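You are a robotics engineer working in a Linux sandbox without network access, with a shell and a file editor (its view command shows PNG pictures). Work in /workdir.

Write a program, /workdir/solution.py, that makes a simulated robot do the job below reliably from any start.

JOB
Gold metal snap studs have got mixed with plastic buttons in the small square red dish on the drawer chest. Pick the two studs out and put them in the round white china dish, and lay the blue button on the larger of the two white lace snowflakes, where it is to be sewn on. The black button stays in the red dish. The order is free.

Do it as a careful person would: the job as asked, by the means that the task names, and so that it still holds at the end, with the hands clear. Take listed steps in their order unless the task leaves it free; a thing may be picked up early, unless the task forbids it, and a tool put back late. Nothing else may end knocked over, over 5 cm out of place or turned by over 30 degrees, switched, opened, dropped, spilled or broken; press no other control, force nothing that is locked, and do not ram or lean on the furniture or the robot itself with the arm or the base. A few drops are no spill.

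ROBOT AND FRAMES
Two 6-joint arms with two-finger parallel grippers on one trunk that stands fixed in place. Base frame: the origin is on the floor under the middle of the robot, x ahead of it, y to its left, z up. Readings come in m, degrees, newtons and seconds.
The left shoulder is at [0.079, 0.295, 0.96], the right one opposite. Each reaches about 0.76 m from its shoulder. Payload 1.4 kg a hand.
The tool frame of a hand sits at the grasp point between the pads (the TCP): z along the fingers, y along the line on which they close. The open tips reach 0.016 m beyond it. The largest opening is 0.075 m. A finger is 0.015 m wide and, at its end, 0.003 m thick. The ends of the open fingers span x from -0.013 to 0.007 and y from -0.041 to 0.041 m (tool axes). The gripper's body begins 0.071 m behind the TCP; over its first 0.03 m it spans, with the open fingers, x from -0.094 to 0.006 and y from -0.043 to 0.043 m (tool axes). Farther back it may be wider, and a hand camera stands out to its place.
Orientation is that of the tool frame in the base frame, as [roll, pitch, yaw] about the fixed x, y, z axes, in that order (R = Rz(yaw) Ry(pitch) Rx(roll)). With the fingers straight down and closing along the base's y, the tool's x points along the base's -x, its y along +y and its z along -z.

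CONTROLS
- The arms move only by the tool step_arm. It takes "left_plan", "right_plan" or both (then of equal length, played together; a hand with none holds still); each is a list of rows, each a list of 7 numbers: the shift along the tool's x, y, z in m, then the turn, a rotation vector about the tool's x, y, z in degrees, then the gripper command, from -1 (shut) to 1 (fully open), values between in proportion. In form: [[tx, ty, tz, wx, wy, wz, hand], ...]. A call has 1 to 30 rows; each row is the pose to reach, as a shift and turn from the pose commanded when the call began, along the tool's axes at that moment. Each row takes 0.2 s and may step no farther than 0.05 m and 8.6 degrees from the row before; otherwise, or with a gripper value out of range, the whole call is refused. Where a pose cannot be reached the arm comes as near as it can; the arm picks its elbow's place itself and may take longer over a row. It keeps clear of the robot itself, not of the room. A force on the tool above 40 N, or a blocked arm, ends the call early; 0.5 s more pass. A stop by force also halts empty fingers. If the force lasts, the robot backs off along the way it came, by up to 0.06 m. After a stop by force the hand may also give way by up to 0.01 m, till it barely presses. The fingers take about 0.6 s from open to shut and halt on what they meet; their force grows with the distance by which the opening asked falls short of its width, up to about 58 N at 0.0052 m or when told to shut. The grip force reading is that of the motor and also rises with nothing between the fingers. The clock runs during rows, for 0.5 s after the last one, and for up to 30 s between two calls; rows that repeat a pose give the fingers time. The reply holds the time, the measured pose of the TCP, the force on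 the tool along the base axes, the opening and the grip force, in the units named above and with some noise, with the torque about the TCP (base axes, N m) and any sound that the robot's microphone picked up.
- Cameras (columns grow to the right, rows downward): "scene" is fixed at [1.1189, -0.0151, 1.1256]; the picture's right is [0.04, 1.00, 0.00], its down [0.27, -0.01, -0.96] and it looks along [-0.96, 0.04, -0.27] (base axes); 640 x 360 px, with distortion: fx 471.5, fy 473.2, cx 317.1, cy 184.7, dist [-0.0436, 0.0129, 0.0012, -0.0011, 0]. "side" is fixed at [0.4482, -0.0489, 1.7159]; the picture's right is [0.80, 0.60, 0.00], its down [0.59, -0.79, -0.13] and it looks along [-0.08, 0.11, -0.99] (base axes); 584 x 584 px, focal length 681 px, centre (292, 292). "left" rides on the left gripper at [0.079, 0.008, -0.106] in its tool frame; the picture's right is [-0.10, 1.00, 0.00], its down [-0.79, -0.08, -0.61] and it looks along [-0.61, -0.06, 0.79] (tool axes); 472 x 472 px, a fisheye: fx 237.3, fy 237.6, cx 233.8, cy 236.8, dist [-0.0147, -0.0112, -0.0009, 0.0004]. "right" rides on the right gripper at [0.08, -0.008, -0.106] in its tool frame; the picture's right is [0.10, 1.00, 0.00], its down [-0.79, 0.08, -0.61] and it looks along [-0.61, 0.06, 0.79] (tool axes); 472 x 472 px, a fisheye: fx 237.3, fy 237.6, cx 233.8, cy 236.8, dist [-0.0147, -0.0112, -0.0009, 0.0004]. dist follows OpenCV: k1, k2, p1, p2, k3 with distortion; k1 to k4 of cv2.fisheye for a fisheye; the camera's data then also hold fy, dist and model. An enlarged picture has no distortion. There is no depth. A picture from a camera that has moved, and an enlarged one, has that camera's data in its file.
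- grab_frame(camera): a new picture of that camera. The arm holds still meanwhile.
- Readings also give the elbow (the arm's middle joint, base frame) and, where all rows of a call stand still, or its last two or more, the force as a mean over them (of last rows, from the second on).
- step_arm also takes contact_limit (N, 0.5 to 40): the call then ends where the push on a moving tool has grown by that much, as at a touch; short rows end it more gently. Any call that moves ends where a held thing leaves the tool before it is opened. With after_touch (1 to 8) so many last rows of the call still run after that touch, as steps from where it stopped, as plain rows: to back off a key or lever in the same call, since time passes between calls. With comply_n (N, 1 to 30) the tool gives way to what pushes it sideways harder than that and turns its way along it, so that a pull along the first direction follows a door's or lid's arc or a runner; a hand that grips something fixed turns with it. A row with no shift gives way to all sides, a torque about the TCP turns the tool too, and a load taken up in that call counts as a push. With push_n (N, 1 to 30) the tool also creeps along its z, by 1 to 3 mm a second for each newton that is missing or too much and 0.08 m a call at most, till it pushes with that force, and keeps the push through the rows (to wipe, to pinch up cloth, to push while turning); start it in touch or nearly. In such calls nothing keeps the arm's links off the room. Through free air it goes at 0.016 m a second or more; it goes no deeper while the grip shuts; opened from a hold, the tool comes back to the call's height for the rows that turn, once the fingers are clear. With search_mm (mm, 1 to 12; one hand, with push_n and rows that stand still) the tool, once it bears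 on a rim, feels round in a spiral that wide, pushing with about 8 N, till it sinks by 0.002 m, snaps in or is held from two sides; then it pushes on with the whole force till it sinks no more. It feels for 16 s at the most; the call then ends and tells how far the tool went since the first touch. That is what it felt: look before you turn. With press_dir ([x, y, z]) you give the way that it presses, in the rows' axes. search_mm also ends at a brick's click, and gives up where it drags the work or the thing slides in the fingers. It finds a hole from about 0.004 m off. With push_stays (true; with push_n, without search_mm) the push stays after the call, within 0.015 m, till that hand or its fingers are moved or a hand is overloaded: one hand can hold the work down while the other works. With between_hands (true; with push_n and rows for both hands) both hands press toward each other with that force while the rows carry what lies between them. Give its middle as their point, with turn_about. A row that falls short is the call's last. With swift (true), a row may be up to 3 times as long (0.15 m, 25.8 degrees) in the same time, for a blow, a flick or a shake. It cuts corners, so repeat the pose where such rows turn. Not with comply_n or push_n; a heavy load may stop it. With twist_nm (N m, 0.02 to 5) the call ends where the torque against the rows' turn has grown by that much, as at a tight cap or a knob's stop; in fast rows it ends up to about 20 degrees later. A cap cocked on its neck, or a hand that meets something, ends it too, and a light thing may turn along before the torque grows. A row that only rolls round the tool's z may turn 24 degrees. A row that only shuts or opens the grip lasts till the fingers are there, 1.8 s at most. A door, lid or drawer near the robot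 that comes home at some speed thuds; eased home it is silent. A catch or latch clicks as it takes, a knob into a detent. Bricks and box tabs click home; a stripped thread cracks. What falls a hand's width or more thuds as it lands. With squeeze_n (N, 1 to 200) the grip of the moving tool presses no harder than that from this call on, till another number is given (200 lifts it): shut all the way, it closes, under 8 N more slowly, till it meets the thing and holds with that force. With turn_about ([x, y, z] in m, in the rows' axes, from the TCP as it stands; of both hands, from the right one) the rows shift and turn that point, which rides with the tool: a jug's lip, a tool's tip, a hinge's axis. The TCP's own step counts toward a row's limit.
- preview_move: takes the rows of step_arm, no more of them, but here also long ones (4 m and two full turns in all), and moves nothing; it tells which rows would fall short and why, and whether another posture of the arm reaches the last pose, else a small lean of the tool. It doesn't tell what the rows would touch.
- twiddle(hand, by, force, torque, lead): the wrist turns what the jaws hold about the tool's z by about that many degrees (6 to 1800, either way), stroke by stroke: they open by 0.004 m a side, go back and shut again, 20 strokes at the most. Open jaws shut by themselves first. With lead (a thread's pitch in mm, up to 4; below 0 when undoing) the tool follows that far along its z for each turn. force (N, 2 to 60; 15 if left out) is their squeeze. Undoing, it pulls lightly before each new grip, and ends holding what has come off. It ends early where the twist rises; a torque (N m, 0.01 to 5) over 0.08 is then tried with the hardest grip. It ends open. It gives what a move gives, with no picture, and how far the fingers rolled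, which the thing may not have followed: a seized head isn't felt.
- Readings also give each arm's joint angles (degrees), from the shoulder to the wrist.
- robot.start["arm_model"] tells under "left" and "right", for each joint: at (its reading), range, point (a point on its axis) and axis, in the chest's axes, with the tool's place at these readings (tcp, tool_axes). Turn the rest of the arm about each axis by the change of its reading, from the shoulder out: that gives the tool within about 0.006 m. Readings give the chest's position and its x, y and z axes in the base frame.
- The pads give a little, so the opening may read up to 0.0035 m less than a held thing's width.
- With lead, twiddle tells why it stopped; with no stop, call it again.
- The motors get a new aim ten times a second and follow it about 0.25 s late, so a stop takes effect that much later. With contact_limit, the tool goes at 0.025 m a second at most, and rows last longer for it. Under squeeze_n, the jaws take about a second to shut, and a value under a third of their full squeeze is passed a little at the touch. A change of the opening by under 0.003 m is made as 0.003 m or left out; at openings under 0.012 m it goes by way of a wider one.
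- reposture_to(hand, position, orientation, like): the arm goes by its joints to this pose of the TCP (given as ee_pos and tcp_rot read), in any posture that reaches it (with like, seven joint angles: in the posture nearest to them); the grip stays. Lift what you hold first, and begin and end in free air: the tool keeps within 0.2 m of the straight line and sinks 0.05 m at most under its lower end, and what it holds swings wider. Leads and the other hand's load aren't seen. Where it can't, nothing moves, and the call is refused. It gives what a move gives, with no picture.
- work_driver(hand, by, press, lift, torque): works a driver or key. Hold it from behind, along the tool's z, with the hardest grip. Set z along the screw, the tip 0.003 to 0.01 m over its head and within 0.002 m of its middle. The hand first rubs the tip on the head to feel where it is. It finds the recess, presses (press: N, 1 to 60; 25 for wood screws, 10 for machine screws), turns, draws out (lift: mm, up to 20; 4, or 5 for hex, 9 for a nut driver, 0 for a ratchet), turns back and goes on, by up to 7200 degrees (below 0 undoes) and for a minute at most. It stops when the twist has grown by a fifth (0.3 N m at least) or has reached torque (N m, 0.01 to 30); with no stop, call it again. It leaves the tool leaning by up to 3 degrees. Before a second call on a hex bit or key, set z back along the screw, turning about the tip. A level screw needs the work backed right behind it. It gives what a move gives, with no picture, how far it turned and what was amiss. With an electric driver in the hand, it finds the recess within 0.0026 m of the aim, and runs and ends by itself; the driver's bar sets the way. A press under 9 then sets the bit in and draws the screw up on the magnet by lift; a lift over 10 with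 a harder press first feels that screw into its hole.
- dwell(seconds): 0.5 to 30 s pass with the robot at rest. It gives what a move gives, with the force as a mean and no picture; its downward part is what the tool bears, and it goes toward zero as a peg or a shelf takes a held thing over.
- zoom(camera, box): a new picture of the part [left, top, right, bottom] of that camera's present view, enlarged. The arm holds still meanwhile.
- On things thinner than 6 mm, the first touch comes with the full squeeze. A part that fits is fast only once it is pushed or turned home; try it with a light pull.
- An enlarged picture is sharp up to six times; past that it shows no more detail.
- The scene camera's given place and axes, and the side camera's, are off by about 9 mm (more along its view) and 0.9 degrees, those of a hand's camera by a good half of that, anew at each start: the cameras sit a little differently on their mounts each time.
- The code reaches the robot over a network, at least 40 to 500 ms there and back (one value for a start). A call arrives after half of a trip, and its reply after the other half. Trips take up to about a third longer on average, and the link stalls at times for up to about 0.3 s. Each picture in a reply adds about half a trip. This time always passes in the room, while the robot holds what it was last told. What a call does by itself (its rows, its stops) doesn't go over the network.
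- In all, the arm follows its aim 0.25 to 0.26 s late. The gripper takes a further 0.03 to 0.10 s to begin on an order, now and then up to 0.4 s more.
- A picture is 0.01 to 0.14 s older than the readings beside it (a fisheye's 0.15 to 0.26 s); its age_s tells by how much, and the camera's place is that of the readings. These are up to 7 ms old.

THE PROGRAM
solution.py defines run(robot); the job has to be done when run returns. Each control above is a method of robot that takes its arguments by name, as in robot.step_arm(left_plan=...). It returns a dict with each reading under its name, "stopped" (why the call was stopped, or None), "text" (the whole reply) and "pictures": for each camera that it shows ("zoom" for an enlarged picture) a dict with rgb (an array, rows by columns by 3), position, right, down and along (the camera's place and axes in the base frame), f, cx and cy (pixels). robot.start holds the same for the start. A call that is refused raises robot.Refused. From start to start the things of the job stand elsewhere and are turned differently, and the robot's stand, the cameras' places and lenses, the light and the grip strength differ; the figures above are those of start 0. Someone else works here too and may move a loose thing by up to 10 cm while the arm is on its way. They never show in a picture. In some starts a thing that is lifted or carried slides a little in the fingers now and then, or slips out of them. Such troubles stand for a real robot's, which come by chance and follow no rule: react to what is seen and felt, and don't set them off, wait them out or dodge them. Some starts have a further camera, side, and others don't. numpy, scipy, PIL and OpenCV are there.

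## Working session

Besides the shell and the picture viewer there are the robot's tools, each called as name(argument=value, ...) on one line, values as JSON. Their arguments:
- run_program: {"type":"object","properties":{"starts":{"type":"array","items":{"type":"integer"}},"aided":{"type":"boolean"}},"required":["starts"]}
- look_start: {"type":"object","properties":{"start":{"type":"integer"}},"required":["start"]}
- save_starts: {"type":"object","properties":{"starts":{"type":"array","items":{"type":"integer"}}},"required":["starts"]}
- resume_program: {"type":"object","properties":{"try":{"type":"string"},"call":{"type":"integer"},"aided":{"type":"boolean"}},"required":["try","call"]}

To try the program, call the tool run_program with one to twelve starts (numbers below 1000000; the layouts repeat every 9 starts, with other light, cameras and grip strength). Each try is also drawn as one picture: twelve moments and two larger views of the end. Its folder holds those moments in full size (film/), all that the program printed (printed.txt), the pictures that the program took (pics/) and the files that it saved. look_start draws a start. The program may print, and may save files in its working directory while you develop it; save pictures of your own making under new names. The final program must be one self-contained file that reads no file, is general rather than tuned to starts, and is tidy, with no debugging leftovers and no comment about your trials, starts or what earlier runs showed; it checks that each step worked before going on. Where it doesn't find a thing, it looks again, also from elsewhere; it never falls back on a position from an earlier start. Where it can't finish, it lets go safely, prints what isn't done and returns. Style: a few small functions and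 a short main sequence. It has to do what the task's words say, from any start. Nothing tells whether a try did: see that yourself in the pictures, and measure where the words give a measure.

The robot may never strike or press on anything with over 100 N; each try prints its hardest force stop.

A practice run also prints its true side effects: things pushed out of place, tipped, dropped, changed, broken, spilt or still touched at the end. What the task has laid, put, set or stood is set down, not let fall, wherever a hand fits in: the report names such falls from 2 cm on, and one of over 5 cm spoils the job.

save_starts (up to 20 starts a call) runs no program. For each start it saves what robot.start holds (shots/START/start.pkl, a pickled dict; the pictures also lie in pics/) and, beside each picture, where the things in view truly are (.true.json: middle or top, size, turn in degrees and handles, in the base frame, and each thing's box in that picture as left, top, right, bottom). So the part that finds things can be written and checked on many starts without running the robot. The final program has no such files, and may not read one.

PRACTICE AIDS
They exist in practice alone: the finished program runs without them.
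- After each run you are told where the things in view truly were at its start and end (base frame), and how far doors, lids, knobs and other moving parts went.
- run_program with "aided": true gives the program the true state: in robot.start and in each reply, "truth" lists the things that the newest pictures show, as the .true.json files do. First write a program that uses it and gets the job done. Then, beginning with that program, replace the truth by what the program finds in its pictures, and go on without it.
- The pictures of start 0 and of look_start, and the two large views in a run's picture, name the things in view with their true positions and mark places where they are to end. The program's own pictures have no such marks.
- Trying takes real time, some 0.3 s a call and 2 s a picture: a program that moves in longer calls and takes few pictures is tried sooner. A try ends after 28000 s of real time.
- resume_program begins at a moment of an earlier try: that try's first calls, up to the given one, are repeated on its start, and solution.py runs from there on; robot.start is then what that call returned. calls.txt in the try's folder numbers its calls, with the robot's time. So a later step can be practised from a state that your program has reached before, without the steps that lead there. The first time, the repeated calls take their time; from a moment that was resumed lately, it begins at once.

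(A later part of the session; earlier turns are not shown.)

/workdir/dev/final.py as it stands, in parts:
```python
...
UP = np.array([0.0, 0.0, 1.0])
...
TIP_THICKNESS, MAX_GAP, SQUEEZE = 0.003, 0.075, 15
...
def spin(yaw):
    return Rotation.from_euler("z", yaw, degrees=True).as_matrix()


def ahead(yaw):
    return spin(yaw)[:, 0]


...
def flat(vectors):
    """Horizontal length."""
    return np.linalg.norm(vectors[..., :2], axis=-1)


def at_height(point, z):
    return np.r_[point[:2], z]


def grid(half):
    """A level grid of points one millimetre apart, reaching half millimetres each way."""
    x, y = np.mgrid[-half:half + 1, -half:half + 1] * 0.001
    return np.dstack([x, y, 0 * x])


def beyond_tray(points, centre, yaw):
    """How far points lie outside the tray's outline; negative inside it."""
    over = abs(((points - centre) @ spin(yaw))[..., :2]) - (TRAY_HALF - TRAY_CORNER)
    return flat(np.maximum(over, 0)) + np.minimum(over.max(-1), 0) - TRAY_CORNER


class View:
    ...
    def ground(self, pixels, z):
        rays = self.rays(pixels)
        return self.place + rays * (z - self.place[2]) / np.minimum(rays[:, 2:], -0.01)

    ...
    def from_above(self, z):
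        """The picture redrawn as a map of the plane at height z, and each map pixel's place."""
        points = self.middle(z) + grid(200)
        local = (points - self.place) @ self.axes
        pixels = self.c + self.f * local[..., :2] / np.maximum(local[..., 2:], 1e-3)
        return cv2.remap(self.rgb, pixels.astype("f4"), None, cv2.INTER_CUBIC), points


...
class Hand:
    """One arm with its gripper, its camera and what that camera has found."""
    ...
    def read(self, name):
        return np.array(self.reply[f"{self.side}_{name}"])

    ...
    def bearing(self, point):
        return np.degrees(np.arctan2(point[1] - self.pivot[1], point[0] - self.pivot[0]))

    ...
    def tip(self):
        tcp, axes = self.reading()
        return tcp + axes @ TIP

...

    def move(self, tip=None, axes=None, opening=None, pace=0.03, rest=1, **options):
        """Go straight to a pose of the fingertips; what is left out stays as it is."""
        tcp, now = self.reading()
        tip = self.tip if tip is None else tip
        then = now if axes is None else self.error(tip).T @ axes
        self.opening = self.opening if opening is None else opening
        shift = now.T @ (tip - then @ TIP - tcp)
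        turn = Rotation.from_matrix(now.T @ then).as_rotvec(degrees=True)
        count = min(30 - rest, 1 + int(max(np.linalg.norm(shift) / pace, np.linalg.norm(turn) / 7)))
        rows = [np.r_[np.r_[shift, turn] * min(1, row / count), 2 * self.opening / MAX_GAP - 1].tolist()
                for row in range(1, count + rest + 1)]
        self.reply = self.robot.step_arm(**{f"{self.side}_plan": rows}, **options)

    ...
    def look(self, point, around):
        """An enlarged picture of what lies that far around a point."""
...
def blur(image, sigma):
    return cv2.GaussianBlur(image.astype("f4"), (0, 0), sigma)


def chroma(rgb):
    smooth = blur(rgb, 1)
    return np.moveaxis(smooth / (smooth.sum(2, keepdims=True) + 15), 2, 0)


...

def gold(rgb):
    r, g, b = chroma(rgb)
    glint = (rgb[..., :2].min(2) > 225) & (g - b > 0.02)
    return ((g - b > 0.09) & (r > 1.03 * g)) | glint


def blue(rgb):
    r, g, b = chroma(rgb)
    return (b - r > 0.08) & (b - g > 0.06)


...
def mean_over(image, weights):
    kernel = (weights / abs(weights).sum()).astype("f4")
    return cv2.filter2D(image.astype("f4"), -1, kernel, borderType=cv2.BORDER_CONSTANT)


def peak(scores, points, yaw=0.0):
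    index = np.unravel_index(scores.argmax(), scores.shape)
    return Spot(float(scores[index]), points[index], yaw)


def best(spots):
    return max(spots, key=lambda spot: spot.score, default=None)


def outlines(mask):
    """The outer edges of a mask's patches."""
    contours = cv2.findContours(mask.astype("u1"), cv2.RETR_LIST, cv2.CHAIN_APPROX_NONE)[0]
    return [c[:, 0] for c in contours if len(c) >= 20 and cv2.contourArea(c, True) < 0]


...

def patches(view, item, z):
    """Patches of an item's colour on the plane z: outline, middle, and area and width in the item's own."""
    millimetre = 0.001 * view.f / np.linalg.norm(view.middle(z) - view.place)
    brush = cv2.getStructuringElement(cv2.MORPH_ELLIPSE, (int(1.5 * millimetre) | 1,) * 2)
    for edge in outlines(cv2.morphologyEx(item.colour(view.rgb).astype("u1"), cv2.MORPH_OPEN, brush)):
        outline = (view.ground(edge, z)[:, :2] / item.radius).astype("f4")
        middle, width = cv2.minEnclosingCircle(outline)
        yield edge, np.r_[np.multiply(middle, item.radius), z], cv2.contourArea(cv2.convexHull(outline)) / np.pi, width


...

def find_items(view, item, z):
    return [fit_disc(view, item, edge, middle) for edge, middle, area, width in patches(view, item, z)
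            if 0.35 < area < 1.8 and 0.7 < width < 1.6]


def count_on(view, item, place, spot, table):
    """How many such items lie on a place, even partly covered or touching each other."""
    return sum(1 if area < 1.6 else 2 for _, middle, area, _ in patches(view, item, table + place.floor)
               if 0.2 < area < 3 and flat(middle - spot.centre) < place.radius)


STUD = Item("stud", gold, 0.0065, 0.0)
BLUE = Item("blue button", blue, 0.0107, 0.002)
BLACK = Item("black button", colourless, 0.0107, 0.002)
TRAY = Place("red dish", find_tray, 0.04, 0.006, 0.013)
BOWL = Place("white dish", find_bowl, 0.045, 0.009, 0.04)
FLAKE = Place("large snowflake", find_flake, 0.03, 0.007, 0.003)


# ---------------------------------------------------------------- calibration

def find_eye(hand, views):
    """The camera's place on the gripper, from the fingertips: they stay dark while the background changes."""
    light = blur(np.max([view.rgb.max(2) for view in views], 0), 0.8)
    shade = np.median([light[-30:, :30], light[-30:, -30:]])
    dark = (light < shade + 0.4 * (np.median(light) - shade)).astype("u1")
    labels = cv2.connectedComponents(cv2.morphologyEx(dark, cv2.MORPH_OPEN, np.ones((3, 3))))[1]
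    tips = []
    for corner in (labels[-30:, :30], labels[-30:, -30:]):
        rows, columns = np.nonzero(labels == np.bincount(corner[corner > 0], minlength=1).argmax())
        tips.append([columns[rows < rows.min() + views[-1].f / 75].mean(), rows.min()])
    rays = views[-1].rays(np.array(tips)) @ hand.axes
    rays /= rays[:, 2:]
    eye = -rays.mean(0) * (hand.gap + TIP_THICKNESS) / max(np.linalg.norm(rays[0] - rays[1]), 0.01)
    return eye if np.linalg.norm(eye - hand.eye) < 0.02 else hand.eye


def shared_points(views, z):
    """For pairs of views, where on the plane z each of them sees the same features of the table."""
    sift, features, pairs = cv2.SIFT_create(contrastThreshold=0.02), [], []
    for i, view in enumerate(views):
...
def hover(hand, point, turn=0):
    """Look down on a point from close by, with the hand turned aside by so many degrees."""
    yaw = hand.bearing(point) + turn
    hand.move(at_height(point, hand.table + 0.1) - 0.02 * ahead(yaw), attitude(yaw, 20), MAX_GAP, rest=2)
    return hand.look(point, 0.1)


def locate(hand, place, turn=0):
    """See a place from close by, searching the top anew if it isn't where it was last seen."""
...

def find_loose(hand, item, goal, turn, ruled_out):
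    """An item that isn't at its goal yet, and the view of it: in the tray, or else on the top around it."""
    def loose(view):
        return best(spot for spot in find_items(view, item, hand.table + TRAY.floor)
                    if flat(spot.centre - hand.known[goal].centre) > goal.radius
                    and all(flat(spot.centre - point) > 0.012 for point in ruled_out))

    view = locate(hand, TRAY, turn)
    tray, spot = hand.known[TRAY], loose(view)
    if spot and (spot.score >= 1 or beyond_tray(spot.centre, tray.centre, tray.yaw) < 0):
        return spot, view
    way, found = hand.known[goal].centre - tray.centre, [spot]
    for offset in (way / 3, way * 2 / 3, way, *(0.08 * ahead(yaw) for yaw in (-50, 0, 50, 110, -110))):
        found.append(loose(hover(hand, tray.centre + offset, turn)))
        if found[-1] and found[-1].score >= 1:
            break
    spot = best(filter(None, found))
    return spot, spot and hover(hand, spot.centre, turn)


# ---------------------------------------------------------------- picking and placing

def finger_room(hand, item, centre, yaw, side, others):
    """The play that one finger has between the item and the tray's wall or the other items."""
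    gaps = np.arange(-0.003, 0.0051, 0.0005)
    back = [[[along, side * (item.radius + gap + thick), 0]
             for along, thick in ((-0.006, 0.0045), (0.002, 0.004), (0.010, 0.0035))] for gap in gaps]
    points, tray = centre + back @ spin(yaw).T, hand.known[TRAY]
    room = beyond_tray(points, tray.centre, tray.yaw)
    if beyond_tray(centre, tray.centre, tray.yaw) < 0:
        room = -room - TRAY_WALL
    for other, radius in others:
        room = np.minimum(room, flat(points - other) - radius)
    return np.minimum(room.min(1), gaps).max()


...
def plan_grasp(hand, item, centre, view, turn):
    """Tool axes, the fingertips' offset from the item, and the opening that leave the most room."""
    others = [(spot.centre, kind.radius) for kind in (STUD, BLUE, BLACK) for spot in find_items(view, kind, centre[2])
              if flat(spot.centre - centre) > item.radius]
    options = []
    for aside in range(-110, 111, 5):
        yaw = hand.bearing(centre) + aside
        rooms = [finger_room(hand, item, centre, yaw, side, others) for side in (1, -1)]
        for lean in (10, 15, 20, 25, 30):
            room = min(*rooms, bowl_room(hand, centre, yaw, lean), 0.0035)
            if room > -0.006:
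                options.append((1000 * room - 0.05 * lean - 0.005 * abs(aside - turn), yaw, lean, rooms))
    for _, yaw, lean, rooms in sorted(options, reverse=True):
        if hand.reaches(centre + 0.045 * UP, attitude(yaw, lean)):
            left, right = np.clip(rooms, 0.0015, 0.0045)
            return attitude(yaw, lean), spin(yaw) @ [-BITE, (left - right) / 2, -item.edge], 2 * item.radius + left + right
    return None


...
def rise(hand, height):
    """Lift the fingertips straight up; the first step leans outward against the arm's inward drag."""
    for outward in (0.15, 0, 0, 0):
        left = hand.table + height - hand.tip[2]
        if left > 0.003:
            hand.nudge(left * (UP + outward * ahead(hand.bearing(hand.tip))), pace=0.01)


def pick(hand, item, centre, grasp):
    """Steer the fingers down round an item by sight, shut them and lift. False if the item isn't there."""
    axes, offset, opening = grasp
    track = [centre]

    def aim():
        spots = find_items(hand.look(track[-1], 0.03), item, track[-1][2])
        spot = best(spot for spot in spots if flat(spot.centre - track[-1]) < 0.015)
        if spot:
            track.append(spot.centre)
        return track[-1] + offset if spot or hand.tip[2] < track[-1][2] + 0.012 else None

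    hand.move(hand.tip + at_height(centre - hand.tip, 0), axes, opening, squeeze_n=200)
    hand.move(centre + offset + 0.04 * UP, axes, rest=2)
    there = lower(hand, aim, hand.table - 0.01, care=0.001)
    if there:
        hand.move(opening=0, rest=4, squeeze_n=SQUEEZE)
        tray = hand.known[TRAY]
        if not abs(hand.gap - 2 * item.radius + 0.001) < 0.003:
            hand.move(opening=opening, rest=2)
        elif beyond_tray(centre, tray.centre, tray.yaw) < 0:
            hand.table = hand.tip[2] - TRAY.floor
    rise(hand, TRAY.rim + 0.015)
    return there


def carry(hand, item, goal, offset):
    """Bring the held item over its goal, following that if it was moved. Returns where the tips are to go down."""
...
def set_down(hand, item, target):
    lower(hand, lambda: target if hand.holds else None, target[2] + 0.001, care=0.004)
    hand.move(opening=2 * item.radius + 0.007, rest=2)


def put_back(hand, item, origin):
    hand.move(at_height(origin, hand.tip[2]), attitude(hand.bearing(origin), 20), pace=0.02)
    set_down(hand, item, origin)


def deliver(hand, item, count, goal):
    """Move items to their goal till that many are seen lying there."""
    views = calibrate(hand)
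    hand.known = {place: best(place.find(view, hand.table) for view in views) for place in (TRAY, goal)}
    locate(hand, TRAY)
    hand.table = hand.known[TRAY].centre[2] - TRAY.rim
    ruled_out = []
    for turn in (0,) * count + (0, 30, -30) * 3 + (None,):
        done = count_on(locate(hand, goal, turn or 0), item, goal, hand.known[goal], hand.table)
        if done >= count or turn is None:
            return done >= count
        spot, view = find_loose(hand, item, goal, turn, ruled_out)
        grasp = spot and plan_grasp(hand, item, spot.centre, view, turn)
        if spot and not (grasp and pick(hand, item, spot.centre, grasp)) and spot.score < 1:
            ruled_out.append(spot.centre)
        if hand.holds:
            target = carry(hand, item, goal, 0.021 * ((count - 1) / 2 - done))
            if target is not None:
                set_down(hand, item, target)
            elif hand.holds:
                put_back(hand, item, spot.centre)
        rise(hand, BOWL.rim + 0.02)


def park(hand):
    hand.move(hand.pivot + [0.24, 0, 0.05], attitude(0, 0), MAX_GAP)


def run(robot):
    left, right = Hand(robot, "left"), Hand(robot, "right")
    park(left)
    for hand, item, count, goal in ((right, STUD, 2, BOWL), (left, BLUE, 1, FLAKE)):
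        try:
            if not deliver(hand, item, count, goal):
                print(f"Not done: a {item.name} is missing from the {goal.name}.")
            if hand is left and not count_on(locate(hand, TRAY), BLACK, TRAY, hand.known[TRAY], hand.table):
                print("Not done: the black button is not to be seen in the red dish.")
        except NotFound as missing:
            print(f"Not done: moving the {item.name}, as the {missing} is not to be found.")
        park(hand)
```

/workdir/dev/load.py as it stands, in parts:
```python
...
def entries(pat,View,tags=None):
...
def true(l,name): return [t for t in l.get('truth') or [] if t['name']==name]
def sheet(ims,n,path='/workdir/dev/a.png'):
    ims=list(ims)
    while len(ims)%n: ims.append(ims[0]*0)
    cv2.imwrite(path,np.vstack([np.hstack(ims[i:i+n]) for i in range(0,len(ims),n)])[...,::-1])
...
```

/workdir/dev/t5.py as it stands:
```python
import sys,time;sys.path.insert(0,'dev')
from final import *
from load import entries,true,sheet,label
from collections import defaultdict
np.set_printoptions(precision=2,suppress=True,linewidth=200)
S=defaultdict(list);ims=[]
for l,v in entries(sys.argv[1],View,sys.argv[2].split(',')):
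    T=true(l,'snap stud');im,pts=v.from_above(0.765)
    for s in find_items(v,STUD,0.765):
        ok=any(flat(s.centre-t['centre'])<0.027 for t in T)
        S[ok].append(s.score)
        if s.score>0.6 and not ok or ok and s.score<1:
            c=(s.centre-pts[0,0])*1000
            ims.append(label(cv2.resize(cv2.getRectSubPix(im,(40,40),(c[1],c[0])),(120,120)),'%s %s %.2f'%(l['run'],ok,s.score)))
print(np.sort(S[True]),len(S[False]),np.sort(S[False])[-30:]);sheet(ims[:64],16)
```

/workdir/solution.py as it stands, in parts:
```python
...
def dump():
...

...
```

View /workdir/dev/a.png

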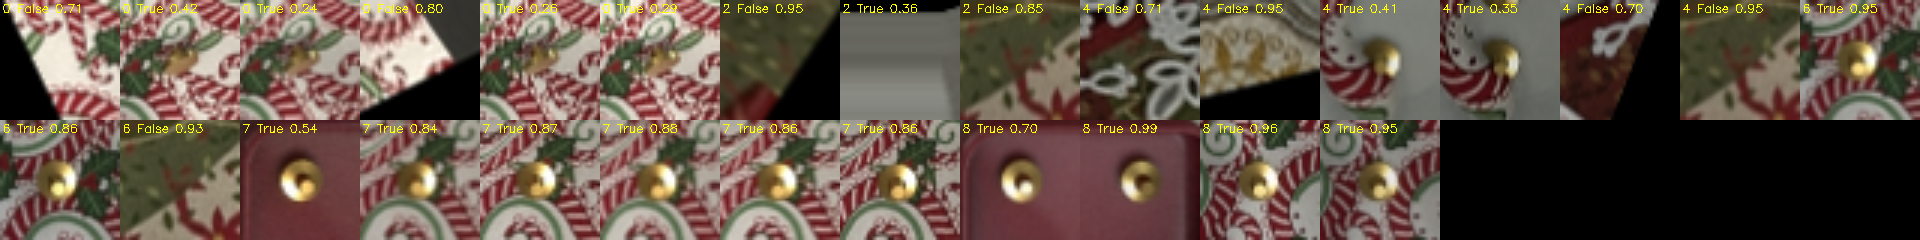

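```bash
cd /workdir && python - <<'E'
s=open('dev/final.py').read()
a=s.index('def patches');b=s.index('STUD = Item')
s=s[:a]+'''def find_items(view, item, z):
    """Patches of an item's colour and size that stand out from their surroundings, the clearest first."""
    image, points = view.from_above(z)
    mask, out = item.colour(image), flat(grid(25)) / item.radius
    scores, spots = (mean_over(mask, out < 1) - mean_over(mask, abs(out - 1.7) < 0.4)) / 0.65, []
    while scores.max() > 0.35:
        spots.append(peak(scores, points))
        scores[flat(points - spots[-1].centre) < 1.6 * item.radius] = 0
    return spots


def measure_item(view, item, guess):
    """An item's centre in a close view, or None. Where its outline is round, its size gives its height."""
    pixel = np.linalg.norm(guess - view.place) / view.f
    brush = cv2.getStructuringElement(cv2.MORPH_ELLIPSE, (int(0.001 / pixel) | 1,) * 2)
    patches = []
    for edge in outlines(cv2.morphologyEx(item.colour(view.rgb).astype("u1"), cv2.MORPH_OPEN, brush)):
        middle, radius = cv2.minEnclosingCircle((1000 * view.ground(edge, guess[2])[:, :2]).astype("f4"))
        middle, size = at_height(np.divide(middle, 1000), guess[2]), radius / 1000 / item.radius
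        if 0.65 < size < 1.6 and flat(middle - guess) < 0.018:
            patches.append((edge, middle))
    if not patches:
        return None
    edge, middle = max(patches, key=lambda patch: cv2.contourArea(patch[0]))
    rays = view.rays(edge)

    def misfit(centre):
        spokes = (view.ground(edge, centre[2]) - centre)[:, :2]
        side = item.edge / 2 * abs((spokes * rays[:, :2]).sum(1) / rays[:, 2]) / flat(spokes)
        return (flat(spokes) - item.radius - side + 0.45 * pixel) / 0.00015

    fit = least_squares(misfit, middle, loss="cauchy", x_scale=0.001, bounds=(middle - 0.025, middle + 0.025))
    return fit.x if (abs(fit.fun) < 2).mean() > 0.6 and abs(fit.x - middle).max() < 0.02 else middle


def count_on(hand, view, item, place):
    spots = find_items(view, item, hand.table + place.floor)
    return sum(flat(spot.centre - hand.known[place].centre) < place.radius for spot in spots)


'''+s[b:]
s=s.replace('''    return ((g - b > 0.09) & (r > 1.03 * g)) | glint
''','''    return ((g - b > 0.09) & (r > 1.03 * g)) | (glint & (glint.mean() < 0.025))
''')
s=s.replace("count_on(locate(hand, goal, turn or 0), item, goal, hand.known[goal], hand.table)","count_on(hand, locate(hand, goal, turn or 0), item, goal)")
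s=s.replace("count_on(locate(hand, TRAY), BLACK, TRAY, hand.known[TRAY], hand.table)","count_on(hand, locate(hand, TRAY), BLACK, TRAY)")
s=s.replace('''              if flat(spot.centre - centre) > item.radius]''','''              if spot.score > 0.7 and flat(spot.centre - centre) > 1.5 * item.radius]''')
s=s.replace('''        spots = find_items(hand.look(track[-1], 0.03), item, track[-1][2])
        spot = best(spot for spot in spots if flat(spot.centre - track[-1]) < 0.015)
        if spot:
            track.append(spot.centre)
        return track[-1] + offset if spot or hand.tip[2] < track[-1][2] + 0.012 else None
''','''        now = measure_item(hand.look(track[-1], 0.03), item, track[-1])
        if now is not None:
            track.append(now)
        return track[-1] + offset if now is not None or hand.tip[2] < track[-1][2] + 0.012 else None
''')
open('dev/final.py','w').write(s)
E
sed -i 's/s.score>0.6 and not ok/s.score>0.62 and not ok/' dev/t5.py; python dev/t5.py 'runs/005_*' dish,placed
cat > dev/tail.py <<'E'


# ================= development logging =================
import pickle as _pk, traceback as _tb
np.set_printoptions(suppress=True,linewidth=200,precision=1)
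LOG=[];TXT=[];SUM=[];TAG=['']
def note(*a): TXT.append(' '.join(str(x) for x in a))
def brief(*a): note('#',*a);SUM.append(' '.join(str(x) for x in a))
_move=Hand.move
def move(s,tip=None,*a,**k):
    t0=s.tip;held=s.holds;_move(s,tip,*a,**k);r=s.reply
    extra=[l for l in r['text'].split('\n') if not l.startswith(('left_','right_','chest','t:')) and 'joints allow' not in l]
    note(s.side[0],r['t'],TAG[-1],'want',((t0 if tip is None else tip)-t0)*1000,'moved',(s.tip-t0)*1000,'at',s.tip*1000,'F',r[s.side+'_wrist_force'],'gap',s.gap,r['stopped'] or '',extra or '')
    if r['stopped']: brief('STOP',r['t'],TAG[-1],str(r['stopped'])[:50],s.tip*1000)
    if k.get('squeeze_n')==SQUEEZE: brief('shut z%.1f g%.1f'%(s.tip[2]*1000,s.gap*1000))
    if held and s.opening>0: brief('rel z%.1f F%.1f'%(s.tip[2]*1000,r[s.side+'_wrist_force'][2]))
    elif held and not s.holds: brief('LOST',r['t'],TAG[-1],s.tip*1000)
Hand.move=move
_zoom=Hand.zoom
def zoom(s,box):
    v=_zoom(s,box);d=dict(v.__dict__);d['rgb']=cv2.imencode('.jpg',v.rgb,[1,97])[1].tobytes()
    LOG.append(dict(tag=TAG[-1],side=s.side,view=d,pose=(s.tip,s.axes),gap=s.gap,t=s.reply['t'],pivot=s.pivot,eye=s.eye,eye_axes=s.eye_axes,sag=s.sag,table=s.table))
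    return v
Hand.zoom=zoom
def wrap(name,after=None):
    f=globals()[name]
    def g(*a,**k):
        TAG.append(name)
        try: r=f(*a,**k)
        finally: TAG.pop()
        if after: after(r,*a)
        return r
    globals()[name]=g;return g
def sp(s): return 'None' if s is None else '%.2f %s %.0f'%(s.score,s.centre*1000,s.yaw)
def _meas(r,v,item,guess):
    p,R=LOG[-1]['pose'];y=R[:,1];fw=np.cross(y,UP)
    LOG[-1]['rel']=None if r is None else np.array([fw@(r-p),y@(r-p),r[2]-p[2]])*1000
    note('   meas',None if r is None else r*1000,'flat' if r is not None and r[2]==guess[2] else '','rel',LOG[-1]['rel'])
def _pick(r,h,*a): LOG[-1]['tag']='touch';brief('pick',r,'rel',LOG[-1].get('rel'),'g%.1f'%(h.gap*1000))
wrap('measure_item',_meas)
wrap('calibrate',lambda r,h:brief('\n ',h.side,'table %.0f'%(h.table*1000),'sag',Rotation.from_matrix(h.sag).as_rotvec(degrees=True),'eye',h.eye*1000))
wrap('locate',lambda r,h,p,*a:note('located',p.name,sp(h.known[p])))
wrap('find_loose',lambda r,h,*a:brief('\n    t%.0f loose'%h.reply['t'],sp(r[0])))
wrap('count_on',lambda r,h,v,i,p:(brief('n=%d'%r),LOG[-1].update(tag='count')))
wrap('plan_grasp',lambda r,h,i,c,*a:brief('NOPLAN' if r is None else 'yaw%.0f lean%.0f op%.0f'%(np.degrees(np.arctan2(r[0][1,2],r[0][0,2]))-h.bearing(c),np.degrees(np.arccos(-r[0][2,2])),r[2]*1000)))
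wrap('pick',_pick);wrap('rise');wrap('set_down');wrap('put_back',lambda *a:brief('PUTBACK'))
wrap('carry',lambda r,h,*a:brief('carry',None if r is None else r*1000,'g%.1f'%(h.gap*1000)))
TRAY,BOWL,FLAKE=[p._replace(find=wrap(p.find.__name__,lambda r,*a,n=p.name:note('   find',n,sp(r)))) for p in(TRAY,BOWL,FLAKE)]
_run=run
def run(robot):
    try: _run(robot)
    except BaseException: brief(_tb.format_exc());raise
    finally:
        _pk.dump(LOG,open('log.pkl','wb'));open('notes.txt','w').write('\n'.join(TXT)+'\n');open('brief.txt','w').write(' | '.join(SUM)+'\n')
E
cat > dev/sheet.py <<'E'
import pickle,numpy as np,cv2,sys,glob
L=[]
for d in sorted(glob.glob(sys.argv[1])):
    for l in pickle.load(open(d+'/log.pkl','rb')): l['run']=d.split('start')[-1]; L.append(l)
tags=sys.argv[2].split(',');n=int(sys.argv[3]);S=int(sys.argv[4])
L=[l for l in L if l['tag'] in tags or tags==['all']]
if len(sys.argv)>5: L=eval('L[%s]'%sys.argv[5]) if ':' in sys.argv[5] else [l for l in L if eval(sys.argv[5],dict(l))]
ims=[]
for l in L:
    im=l['view']['rgb']
    if isinstance(im,bytes): im=cv2.imdecode(np.frombuffer(im,'u1'),1)
    im=cv2.resize(im[...,::-1],(S,S),interpolation=cv2.INTER_AREA)
    cv2.putText(im,'%s %s %s %.0f'%(l['run'],l['side'][0],l['tag'],l['t']),(3,13),0,0.42,(0,255,255),1);ims.append(im)
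print(len(ims))
while len(ims)%n: ims.append(ims[0]*0)
cv2.imwrite('/workdir/dev/a.png',np.vstack([np.hstack(ims[i:i+n]) for i in range(0,len(ims),n)]))
E
cat > dev/b.sh <<'E'
for d in /workdir/runs/$1*; do echo -n "== ${d##*/}"; sed -E 's/\[ +/[/g;s/ +/ /g;s/ \]/]/g' $d/brief.txt; done
E
cat dev/final.py dev/tail.py > solution.py; df -h /workdir | tail -1; du -sh runs
```

```text
[0.36 0.54 0.55 0.56 0.68 0.98 1.1  1.2  1.24 1.25 1.27 1.29 1.31 1.32 1.33 1.33 1.33 1.33 1.34 1.35 1.35 1.36 1.37 1.38 1.38 1.38 1.39 1.39 1.43 1.44 1.44 1.45 1.46 1.47 1.47 1.47 1.49 1.5  1.5
 1.52 1.53 1.53 1.53 1.53 1.53 1.54 1.54 1.54] 565 [1.06 1.06 1.06 1.07 1.07 1.07 1.08 1.09 1.09 1.11 1.11 1.12 1.13 1.13 1.14 1.14 1.15 1.15 1.15 1.16 1.16 1.16 1.17 1.2  1.2  1.25 1.28 1.29 1.3  1.34]
/dev/vda        252G  2.7G   79G   4% /
1.2G	runs
```

View /workdir/dev/a.png

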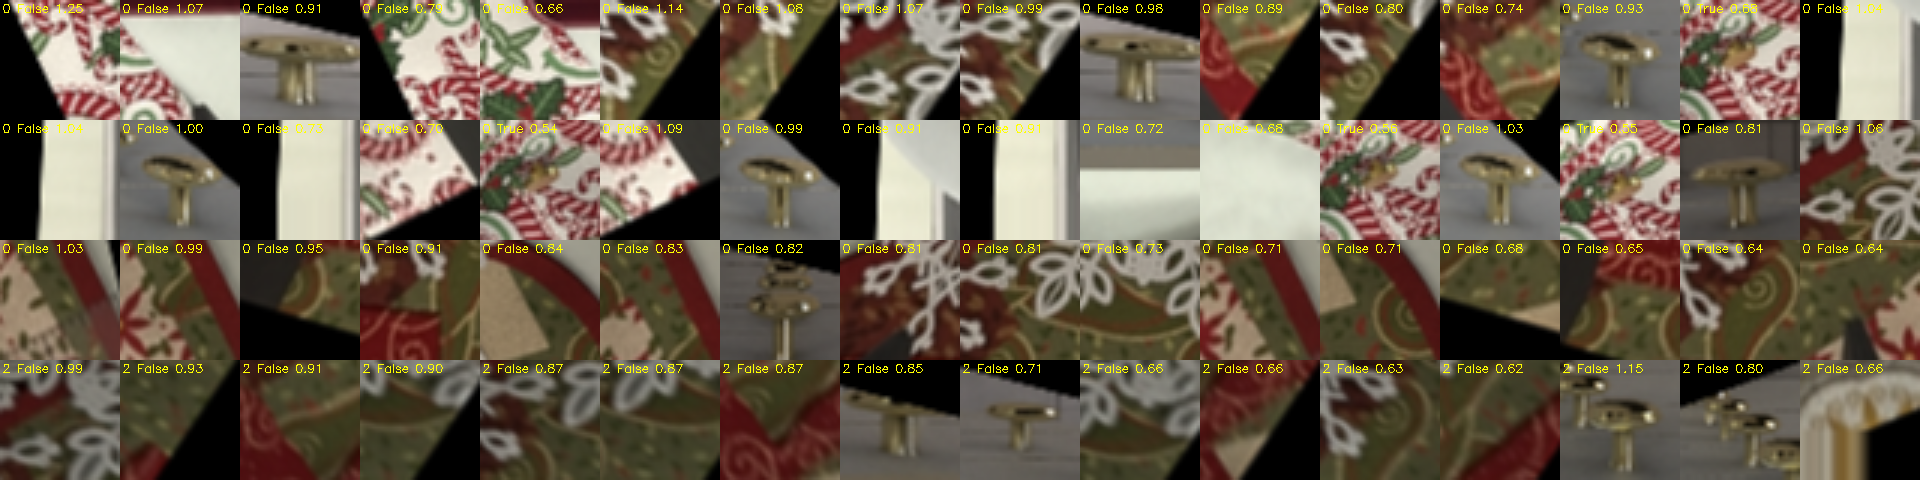

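```bash
cd /workdir && cat > dev/t6.py <<'E'
import sys,time;sys.path.insert(0,'dev')
from final import *
from load import entries,true,sheet,label
P=np.zeros((500,1400,3),'u1')
for l,v in entries(sys.argv[1],View,sys.argv[2].split(',')):
    T=true(l,'snap stud');im,pts=v.from_above(0.765);r,g,b=chroma(im);m=gold(im);ref=np.percentile(im.max(2)[im.max(2)>0],90)
    for s in find_items(v,STUD,0.765):
        ok=any(flat(s.centre-t['centre'])<0.027 for t in T)
        if s.score<0.5: continue
        k=m&(flat(pts-s.centre)<0.0065)
        col=(0,255,0) if ok else (80,160,255) if s.centre[0]<0.39 else (255,60,60)
        cv2.circle(P,(int(np.median((r-g)[k])*4000)+50,int(np.median((g-b)[k])*2000)),int(s.score*4),col,1)
        cv2.circle(P,(700+int(np.percentile(im[...,0][k],75)/ref*350),int(np.median((r-b)[k])*1400)),int(s.score*4),col,1)
for i in range(0,26,2): cv2.putText(P,'%.2f'%(i/100),(0,i*20),0,0.4,(255,)*3);cv2.putText(P,'%.2f'%(i/70),(660,i*20),0,0.4,(255,)*3)
for i in range(0,15,2): cv2.putText(P,'%.2f'%(i/100),(50+i*40,12),0,0.4,(255,)*3);cv2.putText(P,'%.2f'%(i/8),(700+i*44,12),0,0.4,(255,)*3)
sheet([P],1)
E
python dev/t6.py 'runs/005_*' dish,placed
```

```text
(no output)
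```

View /workdir/dev/a.png

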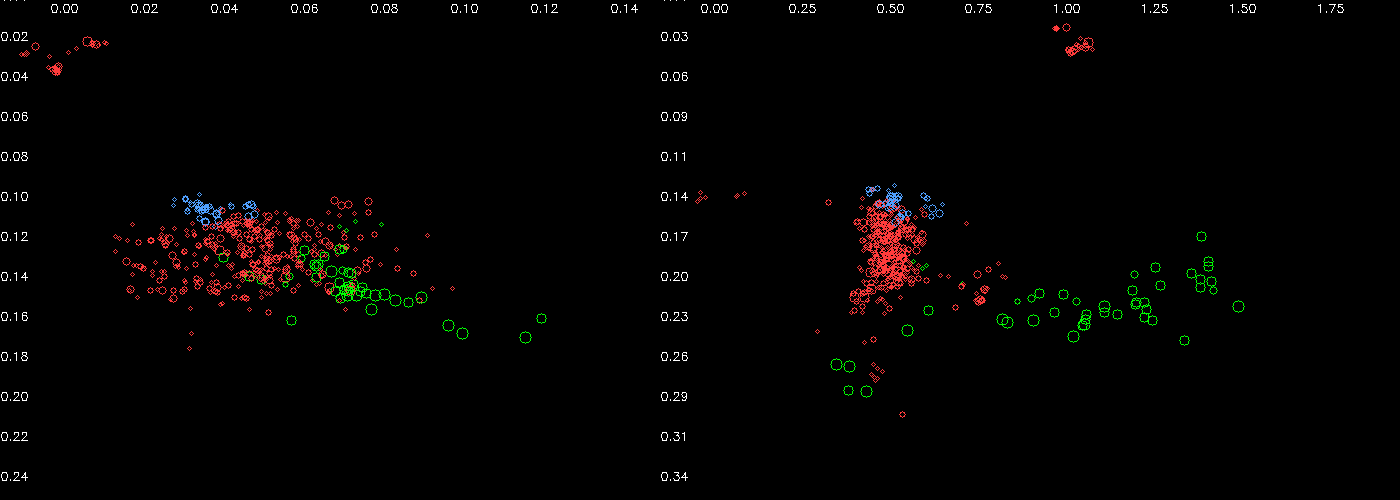

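```bash
cd /workdir && python - <<'E'
s=open('dev/final.py').read()
a=s.index('def gold');b=s.index('def blue')
s=s[:a]+'''def gold(rgb):
    """Not a plain mask: the bright yellow of metal counts for more than the dull one of cloth."""
    r, g, b = chroma(rgb)
    glint = (rgb[..., :2].min(2) > 225) & (g - b > 0.02)
    mask = ((g - b > 0.09) & (r > 1.03 * g)) | (glint & (glint.mean() < 0.025))
    shine = (blur(rgb[..., 0], 1) - blur(rgb[..., 2], 1)) / np.percentile(rgb[rgb > 0], 90)
    return mask * np.clip(shine / 0.4, 0.55, 1)


'''+s[b:]
s=s.replace('item.colour(view.rgb).astype("u1")','(item.colour(view.rgb) > 0).astype("u1")')
s=s.replace("while scores.max() > 0.35:","while scores.max() > 0.3:").replace("spot.score > 0.7 and","spot.score > 0.6 and")
a=s.index('def find_loose');b=s.index('# ---------------------------------------------------------------- picking')
s=s[:a]+'''def find_loose(hand, item, goal, turn, lost, ruled_out):
    """An item that isn't at its goal yet, and a view of it: in the tray, where one was lost, or round about."""
    def loose(view):
        return [spot for spot in find_items(view, item, hand.table + TRAY.floor)
                if flat(spot.centre - hand.known[goal].centre) > goal.radius
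                and all(flat(spot.centre - point) > 0.012 for point in ruled_out)]

    view = locate(hand, TRAY, turn)
    for spot in loose(view):
        if hand.in_tray(spot.centre):
            return spot, view
    start, spots = hand.known[TRAY].centre, []
    way = np.linspace(start, hand.known[goal].centre, 4)[1:]
    for point in (*lost[::-1], *way, *(start + 0.08 * ahead(yaw) for yaw in (-50, 0, 50, 110))):
        spots += [spot for spot in loose(hover(hand, point, turn)) if flat(spot.centre - point) < 0.1]
        if spots and best(spots).score >= 1:
            break
    if not spots:
        return None, None
    spot = max(spots, key=lambda s: s.score - 4 * flat(s.centre - np.array(lost or [start])).min())
    return spot, hover(hand, spot.centre, turn)


'''+s[b:]
s=s.replace('''    def move(self, tip=None''','''    def in_tray(self, point):
        return beyond_tray(point, *self.known[TRAY][1:]) < 0

    def move(self, tip=None''')
s=s.replace('''    points, tray = centre + back @ spin(yaw).T, hand.known[TRAY]
    room = beyond_tray(points, tray.centre, tray.yaw)
    if beyond_tray(centre, tray.centre, tray.yaw) < 0:''','''    points = centre + back @ spin(yaw).T
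    room = beyond_tray(points, *hand.known[TRAY][1:])
    if hand.in_tray(centre):''')
s=s.replace('''        tray = hand.known[TRAY]
        if not abs''','''        if not abs''').replace("elif beyond_tray(centre, tray.centre, tray.yaw) < 0:","elif hand.in_tray(centre):")
a=s.index('    ruled_out = []');b=s.index('def park')
s=s[:a]+'''    lost, ruled_out = [], []
    for turn in (0,) * count + (0, 30, -30) * 3 + (None,):
        done = count_on(hand, locate(hand, goal, turn or 0), item, goal)
        if done >= count or turn is None:
            return done >= count
        spot, view = find_loose(hand, item, goal, turn, lost, ruled_out)
        grasp = spot and plan_grasp(hand, item, spot.centre, view, turn)
        if spot and not (grasp and pick(hand, item, spot.centre, grasp)) and not hand.in_tray(spot.centre):
            ruled_out.append(spot.centre)
        if hand.opening == 0:
            target = carry(hand, item, goal, 0.021 * ((count - 1) / 2 - done))
            if not hand.holds:
                lost.append(hand.tip)
            elif target is None:
                put_back(hand, item, spot.centre)
            else:
                set_down(hand, item, target)
        rise(hand, BOWL.rim + 0.02)


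'''+s[b:]
open('dev/final.py','w').write(s)
E
python dev/t5.py 'runs/005_*' dish,placed;cat dev/final.py dev/tail.py > solution.py
```

```text
[0.36 0.36 0.37 0.52 0.82 0.89 0.91 0.98 1.01 1.03 1.03 1.07 1.08 1.08 1.11 1.12 1.15 1.19 1.2  1.2  1.2  1.2  1.21 1.22 1.23 1.23 1.23 1.24 1.24 1.26 1.28 1.28 1.29 1.3  1.31 1.33 1.33 1.37 1.37
 1.37 1.38 1.38 1.39 1.41 1.41 1.43 1.46] 430 [0.69 0.69 0.69 0.69 0.69 0.7  0.7  0.71 0.71 0.71 0.71 0.71 0.74 0.75 0.75 0.76 0.76 0.76 0.76 0.76 0.78 0.79 0.81 0.84 0.85 0.9  1.   1.   1.02 1.02]
```

run_program(starts=[20,21,22])

```text
start 20: the program ran to its end; ended at 576 s after 557 calls; force stops 0; side effects: stud dish was pushed out of place; button was dropped, not set down; picture: runs/006_start20/film.png
truly, at the start (base frame, m): snap stud middle [0.382, 0.028, 0.767], turned -90.0 degrees; bead dish middle [0.408, -0.201, 0.78], turned 67.0 degrees; snap stud middle [0.382, -0.008, 0.767], turned -90.0 degrees; button middle [0.418, -0.008, 0.767], turned -90.0 degrees; large lace snowflake middle [0.42, 0.191, 0.763], turned -78.0 degrees; button middle [0.418, 0.028, 0.766], turned -90.0 degrees; small lace snowflake middle [0.466, 0.095, 0.763], turned -85.0 degrees; stud dish middle [0.4, 0.01, 0.767], turned -90.0 degrees; christmas stocking middle [0.5, -0.061, 0.762], its own corners [[0.512, 0.169, 0.763], [0.381, -0.214, 0.763], [0.681, -0.004, 0.763], [0.593, 0.124, 0.764]], 100% lying open; top chest drawer middle [0.518, 0.03, 0.684], slid to 0.0 (shut 0.0, open 0.344); tumbler ruler middle [0.683, 0.151, 0.859], turned -62.0 degrees; quilted placemat middle [0.63, 0.127, 0.761], its own corners [[0.422, 0.275, 0.762], [0.564, -0.104, 0.762], [0.849, -0.018, 0.762], [0.694, 0.36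, 0.762]], 100% lying open; wrought easel middle [0.697, 0.154, 0.887], turned -62.0 degrees
truly, at the end (base frame, m): snap stud middle [0.413, -0.2, 0.771], turned -84.0 degrees; bead dish middle [0.408, -0.201, 0.78], turned 67.0 degrees; snap stud middle [0.392, -0.207, 0.771], turned -70.0 degrees; button middle [0.454, -0.052, 0.767], turned 72.0 degrees; large lace snowflake middle [0.42, 0.191, 0.763], turned -78.0 degrees; small lace snowflake middle [0.466, 0.095, 0.763], turned -85.0 degrees; lace house middle [0.524, -0.493, 0.813], turned -57.0 degrees; table runner middle [0.443, -0.555, 0.746], its own corners [[-0.01, -0.377, 0.746], [-0.01, -0.74, 0.746], [0.896, -0.74, 0.746], [0.896, -0.362, 0.746]], 100% lying open; stud dish middle [0.441, -0.025, 0.767], turned -97.0 degrees; christmas stocking middle [0.501, -0.071, 0.765], its own corners [[0.517, 0.166, 0.763], [0.381, -0.213, 0.763], [0.673, -0.001, 0.763], [0.567, 0.108, 0.774]], 97% lying open; lace card middle [0.648, -0.464, 0.819], turned -90.0 degrees; button middle [0.465, -0.002, 0.766], turned -66.0 degrees; lace bowl middle [0.63, -0.191, 0.778], turned -78.0 degrees; tumbler ruler middle [0.683, 0.151, 0.859], turned -62.0 degrees; quilted placemat middle [0.63, 0.127, 0.761], its own corners [[0.422, 0.275, 0.762], [0.564, -0.104, 0.762], [0.849, -0.018, 0.762], [0.694, 0.36, 0.762]], 100% lying open; wrought easel middle [0.697, 0.154, 0.887], turned -62.0 degrees
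truly, parts that move: top chest drawer slides from 0 (shut) to 344 (open) mm: 0 at the start, 0 to 0 on the way, 0 at the end; second chest drawer slides from 0 (shut) to 344 (open) mm: 0 at the start, 0 to 0 on the way, 0 at the end; third chest drawer slides from 0 (shut) to 344 (open) mm: 0 at the start, 0 to 0 on the way, 0 at the end
Not done: a blue button is missing from the large snowflake.

start 21: the program ran to its end; ended at 549 s after 544 calls; force stops 0; side effects: none; picture: runs/006_start21/film.png
truly, at the start (base frame, m): snap stud middle [0.432, 0.028, 0.767], turned -90.0 degrees; bead dish middle [0.448, -0.206, 0.78], turned -4.0 degrees; snap stud middle [0.432, -0.008, 0.767], turned -90.0 degrees; button middle [0.468, -0.008, 0.767], turned -90.0 degrees; large lace snowflake middle [0.47, 0.191, 0.763], turned -78.0 degrees; stud dish middle [0.45, 0.01, 0.767], turned -90.0 degrees; button middle [0.468, 0.028, 0.766], turned -90.0 degrees; small lace snowflake middle [0.516, 0.095, 0.763], turned -85.0 degrees; christmas stocking middle [0.55, -0.06, 0.762], its own corners [[0.562, 0.169, 0.763], [0.434, -0.212, 0.761], [0.731, -0.004, 0.763], [0.643, 0.124, 0.764]], 100% lying open; top chest drawer middle [0.568, 0.03, 0.684], slid to 0.0 (shut 0.0, open 0.344); lace bowl middle [0.68, -0.191, 0.778], turned -78.0 degrees; quilted placemat middle [0.68, 0.127, 0.761], its own corners [[0.472, 0.275, 0.762], [0.614, -0.104, 0.762], [0.899, -0.018, 0.762], [0.744, 0.36, 0.762]], 100% lying open; tumbler ruler middle [0.733, 0.151, 0.859], turned -62.0 degrees
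truly, at the end (base frame, m): snap stud middle [0.454, -0.206, 0.771], turned -85.0 degrees; bead dish middle [0.448, -0.206, 0.78], turned -4.0 degrees; snap stud middle [0.431, -0.213, 0.77], turned -72.0 degrees; button middle [0.438, 0.018, 0.766], turned -34.0 degrees; large lace snowflake middle [0.47, 0.191, 0.763], turned -78.0 degrees; small lace snowflake middle [0.516, 0.095, 0.763], turned -85.0 degrees; lace house middle [0.574, -0.493, 0.813], turned -57.0 degrees; button middle [0.473, 0.017, 0.766], turned -97.0 degrees; stud dish middle [0.45, -0.003, 0.767], turned -98.0 degrees; table runner middle [0.493, -0.555, 0.746], its own corners [[0.04, -0.378, 0.746], [0.04, -0.74, 0.746], [0.946, -0.74, 0.746], [0.946, -0.362, 0.746]], 100% lying open; christmas stocking middle [0.55, -0.061, 0.762], its own corners [[0.562, 0.169, 0.763], [0.434, -0.212, 0.761], [0.731, -0.004, 0.763], [0.642, 0.124, 0.764]], 100% lying open; lace card middle [0.698, -0.464, 0.819], turned -90.0 degrees; lace bowl middle [0.68, -0.191, 0.778], turned -78.0 degrees
truly, parts that move: top chest drawer slides from 0 (shut) to 344 (open) mm: 0 at the start, 0 to 0 on the way, 0 at the end; second chest drawer slides from 0 (shut) to 344 (open) mm: 0 at the start, 0 to 0 on the way, 0 at the end; third chest drawer slides from 0 (shut) to 344 (open) mm: 0 at the start, 0 to 0 on the way, 0 at the end
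Not done: a blue button is missing from the large snowflake.

start 22: the program ran to its end; ended at 685 s after 616 calls; force stops 0; side effects: none; picture: runs/006_start22/film.png
truly, at the start (base frame, m): snap stud middle [0.432, -0.022, 0.767], turned -90.0 degrees; bead dish middle [0.473, -0.259, 0.78], turned -176.0 degrees; snap stud middle [0.432, -0.058, 0.767], turned -90.0 degrees; button middle [0.468, -0.058, 0.767], turned -90.0 degrees; large lace snowflake middle [0.47, 0.141, 0.763], turned -78.0 degrees; button middle [0.468, -0.022, 0.766], turned -90.0 degrees; stud dish middle [0.45, -0.04, 0.767], turned -90.0 degrees; small lace snowflake middle [0.516, 0.045, 0.763], turned -85.0 degrees; christmas stocking middle [0.55, -0.111, 0.762], its own corners [[0.562, 0.119, 0.763], [0.431, -0.266, 0.762], [0.731, -0.054, 0.763], [0.643, 0.074, 0.764]], 100% lying open; lace bowl middle [0.68, -0.241, 0.778], turned -78.0 degrees; top chest drawer middle [0.568, -0.02, 0.684], slid to 0.0 (shut 0.0, open 0.344); tumbler ruler middle [0.733, 0.101, 0.859], turned -62.0 degrees; quilted placemat middle [0.68, 0.077, 0.761], its own corners [[0.472, 0.225, 0.762], [0.614, -0.154, 0.762], [0.899, -0.068, 0.762], [0.744, 0.31, 0.762]], 100% lying open
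truly, at the end (base frame, m): snap stud middle [0.459, -0.262, 0.771], turned -40.0 degrees; bead dish middle [0.474, -0.26, 0.78], turned -177.0 degrees; snap stud middle [0.479, -0.261, 0.771], turned -167.0 degrees; button middle [0.475, -0.061, 0.766], turned -77.0 degrees; large lace snowflake middle [0.47, 0.144, 0.763], turned -75.0 degrees; stud dish middle [0.455, -0.035, 0.766], turned -96.0 degrees; small lace snowflake middle [0.52, 0.056, 0.763], turned -88.0 degrees; christmas stocking middle [0.55, -0.112, 0.762], its own corners [[0.562, 0.119, 0.763], [0.432, -0.268, 0.762], [0.731, -0.053, 0.763], [0.64, 0.073, 0.764]], 100% lying open; button middle [0.479, -0.025, 0.766], turned -95.0 degrees; lace house middle [0.574, -0.543, 0.813], turned -57.0 degrees; table runner middle [0.493, -0.605, 0.746], its own corners [[0.04, -0.428, 0.746], [0.04, -0.79, 0.746], [0.946, -0.79, 0.746], [0.946, -0.412, 0.746]], 100% lying open; lace bowl middle [0.68, -0.241, 0.778], turned -78.0 degrees
truly, parts that move: top chest drawer slides from 0 (shut) to 344 (open) mm: 0 at the start, 0 to 0 on the way, 0 at the end; second chest drawer slides from 0 (shut) to 344 (open) mm: 0 at the start, 0 to 0 on the way, 0 at the end; third chest drawer slides from 0 (shut) to 344 (open) mm: 0 at the start, 0 to 0 on the way, 0 at the end
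Not done: a blue button is missing from the large snowflake.
```

```bash
cd /workdir && sh dev/b.sh 006 | cut -c1-230 | awk '/==/{n=0} {n++} n<=10'; python dev/sheet.py 'runs/006_*' touch,count 8 240 'side=="left" and t<330 or side=="right"'
```

```text
== 006_start20
 right table 753 sag [-2. 2.6 5.3] eye [81.2 -4.1 -119.9] | n=0 | 
 t22 loose 1.42 [379.8 41.3 761.1] 0 | yaw-35 lean10 op21 | shut z766.5 g11.7 | pick True rel [2.1 0. 1.] g11.7 | carry [412.5 -197.3 769.5] g11.7 | rel z769.2 F2.9 | n=1 | 
 t70 loose 1.29 [378.4 0.7 766.5] 0 | yaw-45 lean10 op21 | shut z765.8 g11.7 | pick True rel [3. -0.8 -2.] g11.7 | carry [391.7 -203.5 768.8] g11.7 | rel z769.2 F2.6 | n=2 | 
 left table 755 sag [4.9 1.7 -6.3] eye [71.4 4.3 -117.7] | n=0 | 
 t143 loose 1.53 [413.2 -20.8 763.8] 0 | yaw35 lean10 op28 | shut z765.5 g20.7 | pick True rel [2.9 -0.3 -1.9] g20.7 | carry None g20.8 | rel z771.5 F3.5 | PUTBACK | n=0 | 
 t195 loose 1.53 [412.4 -27.4 765.5] 0 | yaw-45 lean10 op28 | shut z764.3 g21.0 | pick True rel [3.4 1.5 -2.2] g21.0 | carry None g21.0 | rel z772.2 F4.5 | PUTBACK | n=0 | 
 t249 loose 1.53 [418. -31.8 764.3] 0 | yaw-40 lean10 op27 | shut z764.6 g20.8 | pick True rel [3.4 1.4 -2.7] g20.8 | carry None g20.8 | rel z772.1 F3.5 | PUTBACK | n=0 | 
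 t297 loose 1.54 [415.1 -35.1 764.6] 0 | yaw30 lean10 op24 | shut z771.4 g0.0 | pick True rel [4.3 -1.2 -9.6] g24.0 | n=0 | 
 t330 loose 1.54 [423.5 -36.8 764.6] 0 | yaw35 lean10 op25 | shut z769.5 g0.0 | pick True rel [2.4 -0.2 -7.8] g25.0 | n=0 | 
== 006_start21
 right table 755 sag [-0.7 1. 1.4] eye [70.7 -16.9 -124.3] | n=0 | 
 t20 loose 1.32 [433.5 35.9 760.4] 0 | yaw-30 lean10 op21 | shut z765.5 g11.8 | pick True rel [2.3 -0.4 -0.2] g11.8 | carry [452.5 -205.1 768.5] g11.8 | rel z769.3 F0.8 | n=1 | 
 t62 loose 1.27 [432.9 -5.5 765.5] 0 | yaw-40 lean10 op20 | shut z765.2 g11.8 | pick True rel [2.5 -0.7 -0.6] g11.8 | carry [431.9 -211.3 768.2] g11.8 | rel z768.8 F1.3 | n=2 | 
 left table 767 sag [1.5 -3.9 -1.7] eye [73.6 8.4 -121.1] | n=0 | 
 t124 loose 1.53 [474.6 -7. 758.] 0 | yaw35 lean15 op28 | shut z765.3 g21.0 | pick True rel [1.8 -0.9 -0.7] g21.0 | carry None g21.0 | rel z765.9 F3.3 | PUTBACK | n=0 | 
 t170 loose 1.52 [475.7 -6.7 765.3] 0 | yaw30 lean15 op28 | shut z764.8 g21.0 | pick True rel [3.6 -1.6 -1.2] g21.0 | carry None g21.0 | rel z765.3 F0.7 | PUTBACK | n=0 | 
 t216 loose 1.51 [474.6 -3.8 764.8] 0 | yaw35 lean15 op29 | shut z765.1 g21.0 | pick True rel [2.3 -1.3 -0.8] g21.0 | carry None g21.0 | rel z761.3 F1.1 | PUTBACK | n=0 | 
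 t265 loose 1.53 [471.1 -2.5 765.1] 0 | yaw-45 lean15 op29 | shut z764.9 g21.0 | pick True rel [3.2 0.8 -1.6] g21.0 | carry None g21.0 | rel z765.0 F0.9 | PUTBACK | n=0 | 
 t311 loose 1.52 [472.2 -1.5 764.9] 0 | yaw-5 lean15 op29 | shut z764.1 g21.0 | pick True rel [4.7 1.3 -1.4] g21.0 | carry None g21.0 | rel z764.9 F0.8 | PUTBACK | n=0 | 
== 006_start22
 right table 756 sag [-0.6 1.1 1.8] eye [76. -10.1 -118.8] | n=0 | 
 t23 loose 1.33 [435.5 -14.9 758.3] 0 | yaw-30 lean10 op21 | shut z765.3 g11.9 | pick True rel [0.8 1.1 0.2] g11.9 | carry None g11.9 | rel z766.2 F0.7 | PUTBACK | n=0 | 
 t81 loose 1.29 [434.7 -12.1 765.3] 0 | yaw-20 lean10 op21 | shut z765.5 g11.6 | pick True rel [3.1 1.3 -0.7] g7.8 | carry None g7.8 | rel z768.5 F0.8 | PUTBACK | n=0 | 
 t138 loose 1.27 [437.4 -13.1 765.5] 0 | yaw0 lean10 op22 | shut z765.1 g11.3 | pick True rel [4.6 0.2 -2.4] g11.3 | carry None g11.3 | rel z765.6 F0.3 | PUTBACK | n=0 | 
 t195 loose 1.34 [431.2 -39.4 765.1] 0 | yaw45 lean10 op21 | shut z764.8 g11.9 | pick True rel [3. -1.1 -1.2] g11.9 | carry [479.9 -258. 767.8] g11.9 | rel z768.6 F2.0 | n=1 | 
 t250 loose 1.20 [439.1 -11.4 764.8] 0 | yaw-30 lean10 op22 | shut z764.9 g11.9 | pick True rel [5.3 1.4 -1.] g11.9 | carry [458.3 -262.3 767.9] g11.9 | rel z768.8 F1.6 | n=2 | 
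 left table 761 sag [-0.3 -1. 1.] eye [77.7 5.8 -128.4] | n=0 | 
 t318 loose 1.54 [476.6 -52.2 758.1] 0 | yaw-50 lean20 op27 | shut z765.7 g20.6 | pick True rel [3.4 1.2 -2.3] g20.6 | carry None g20.6 | rel z771.1 F4.0 | PUTBACK | n=0 | 
 t366 loose 1.54 [482.1 -55.3 765.7] 0 | yaw30 lean20 op26 | shut z769.1 g0.6 | pick True rel [1.2 -2. -4.9] g25.8 | n=0 | 
41
```

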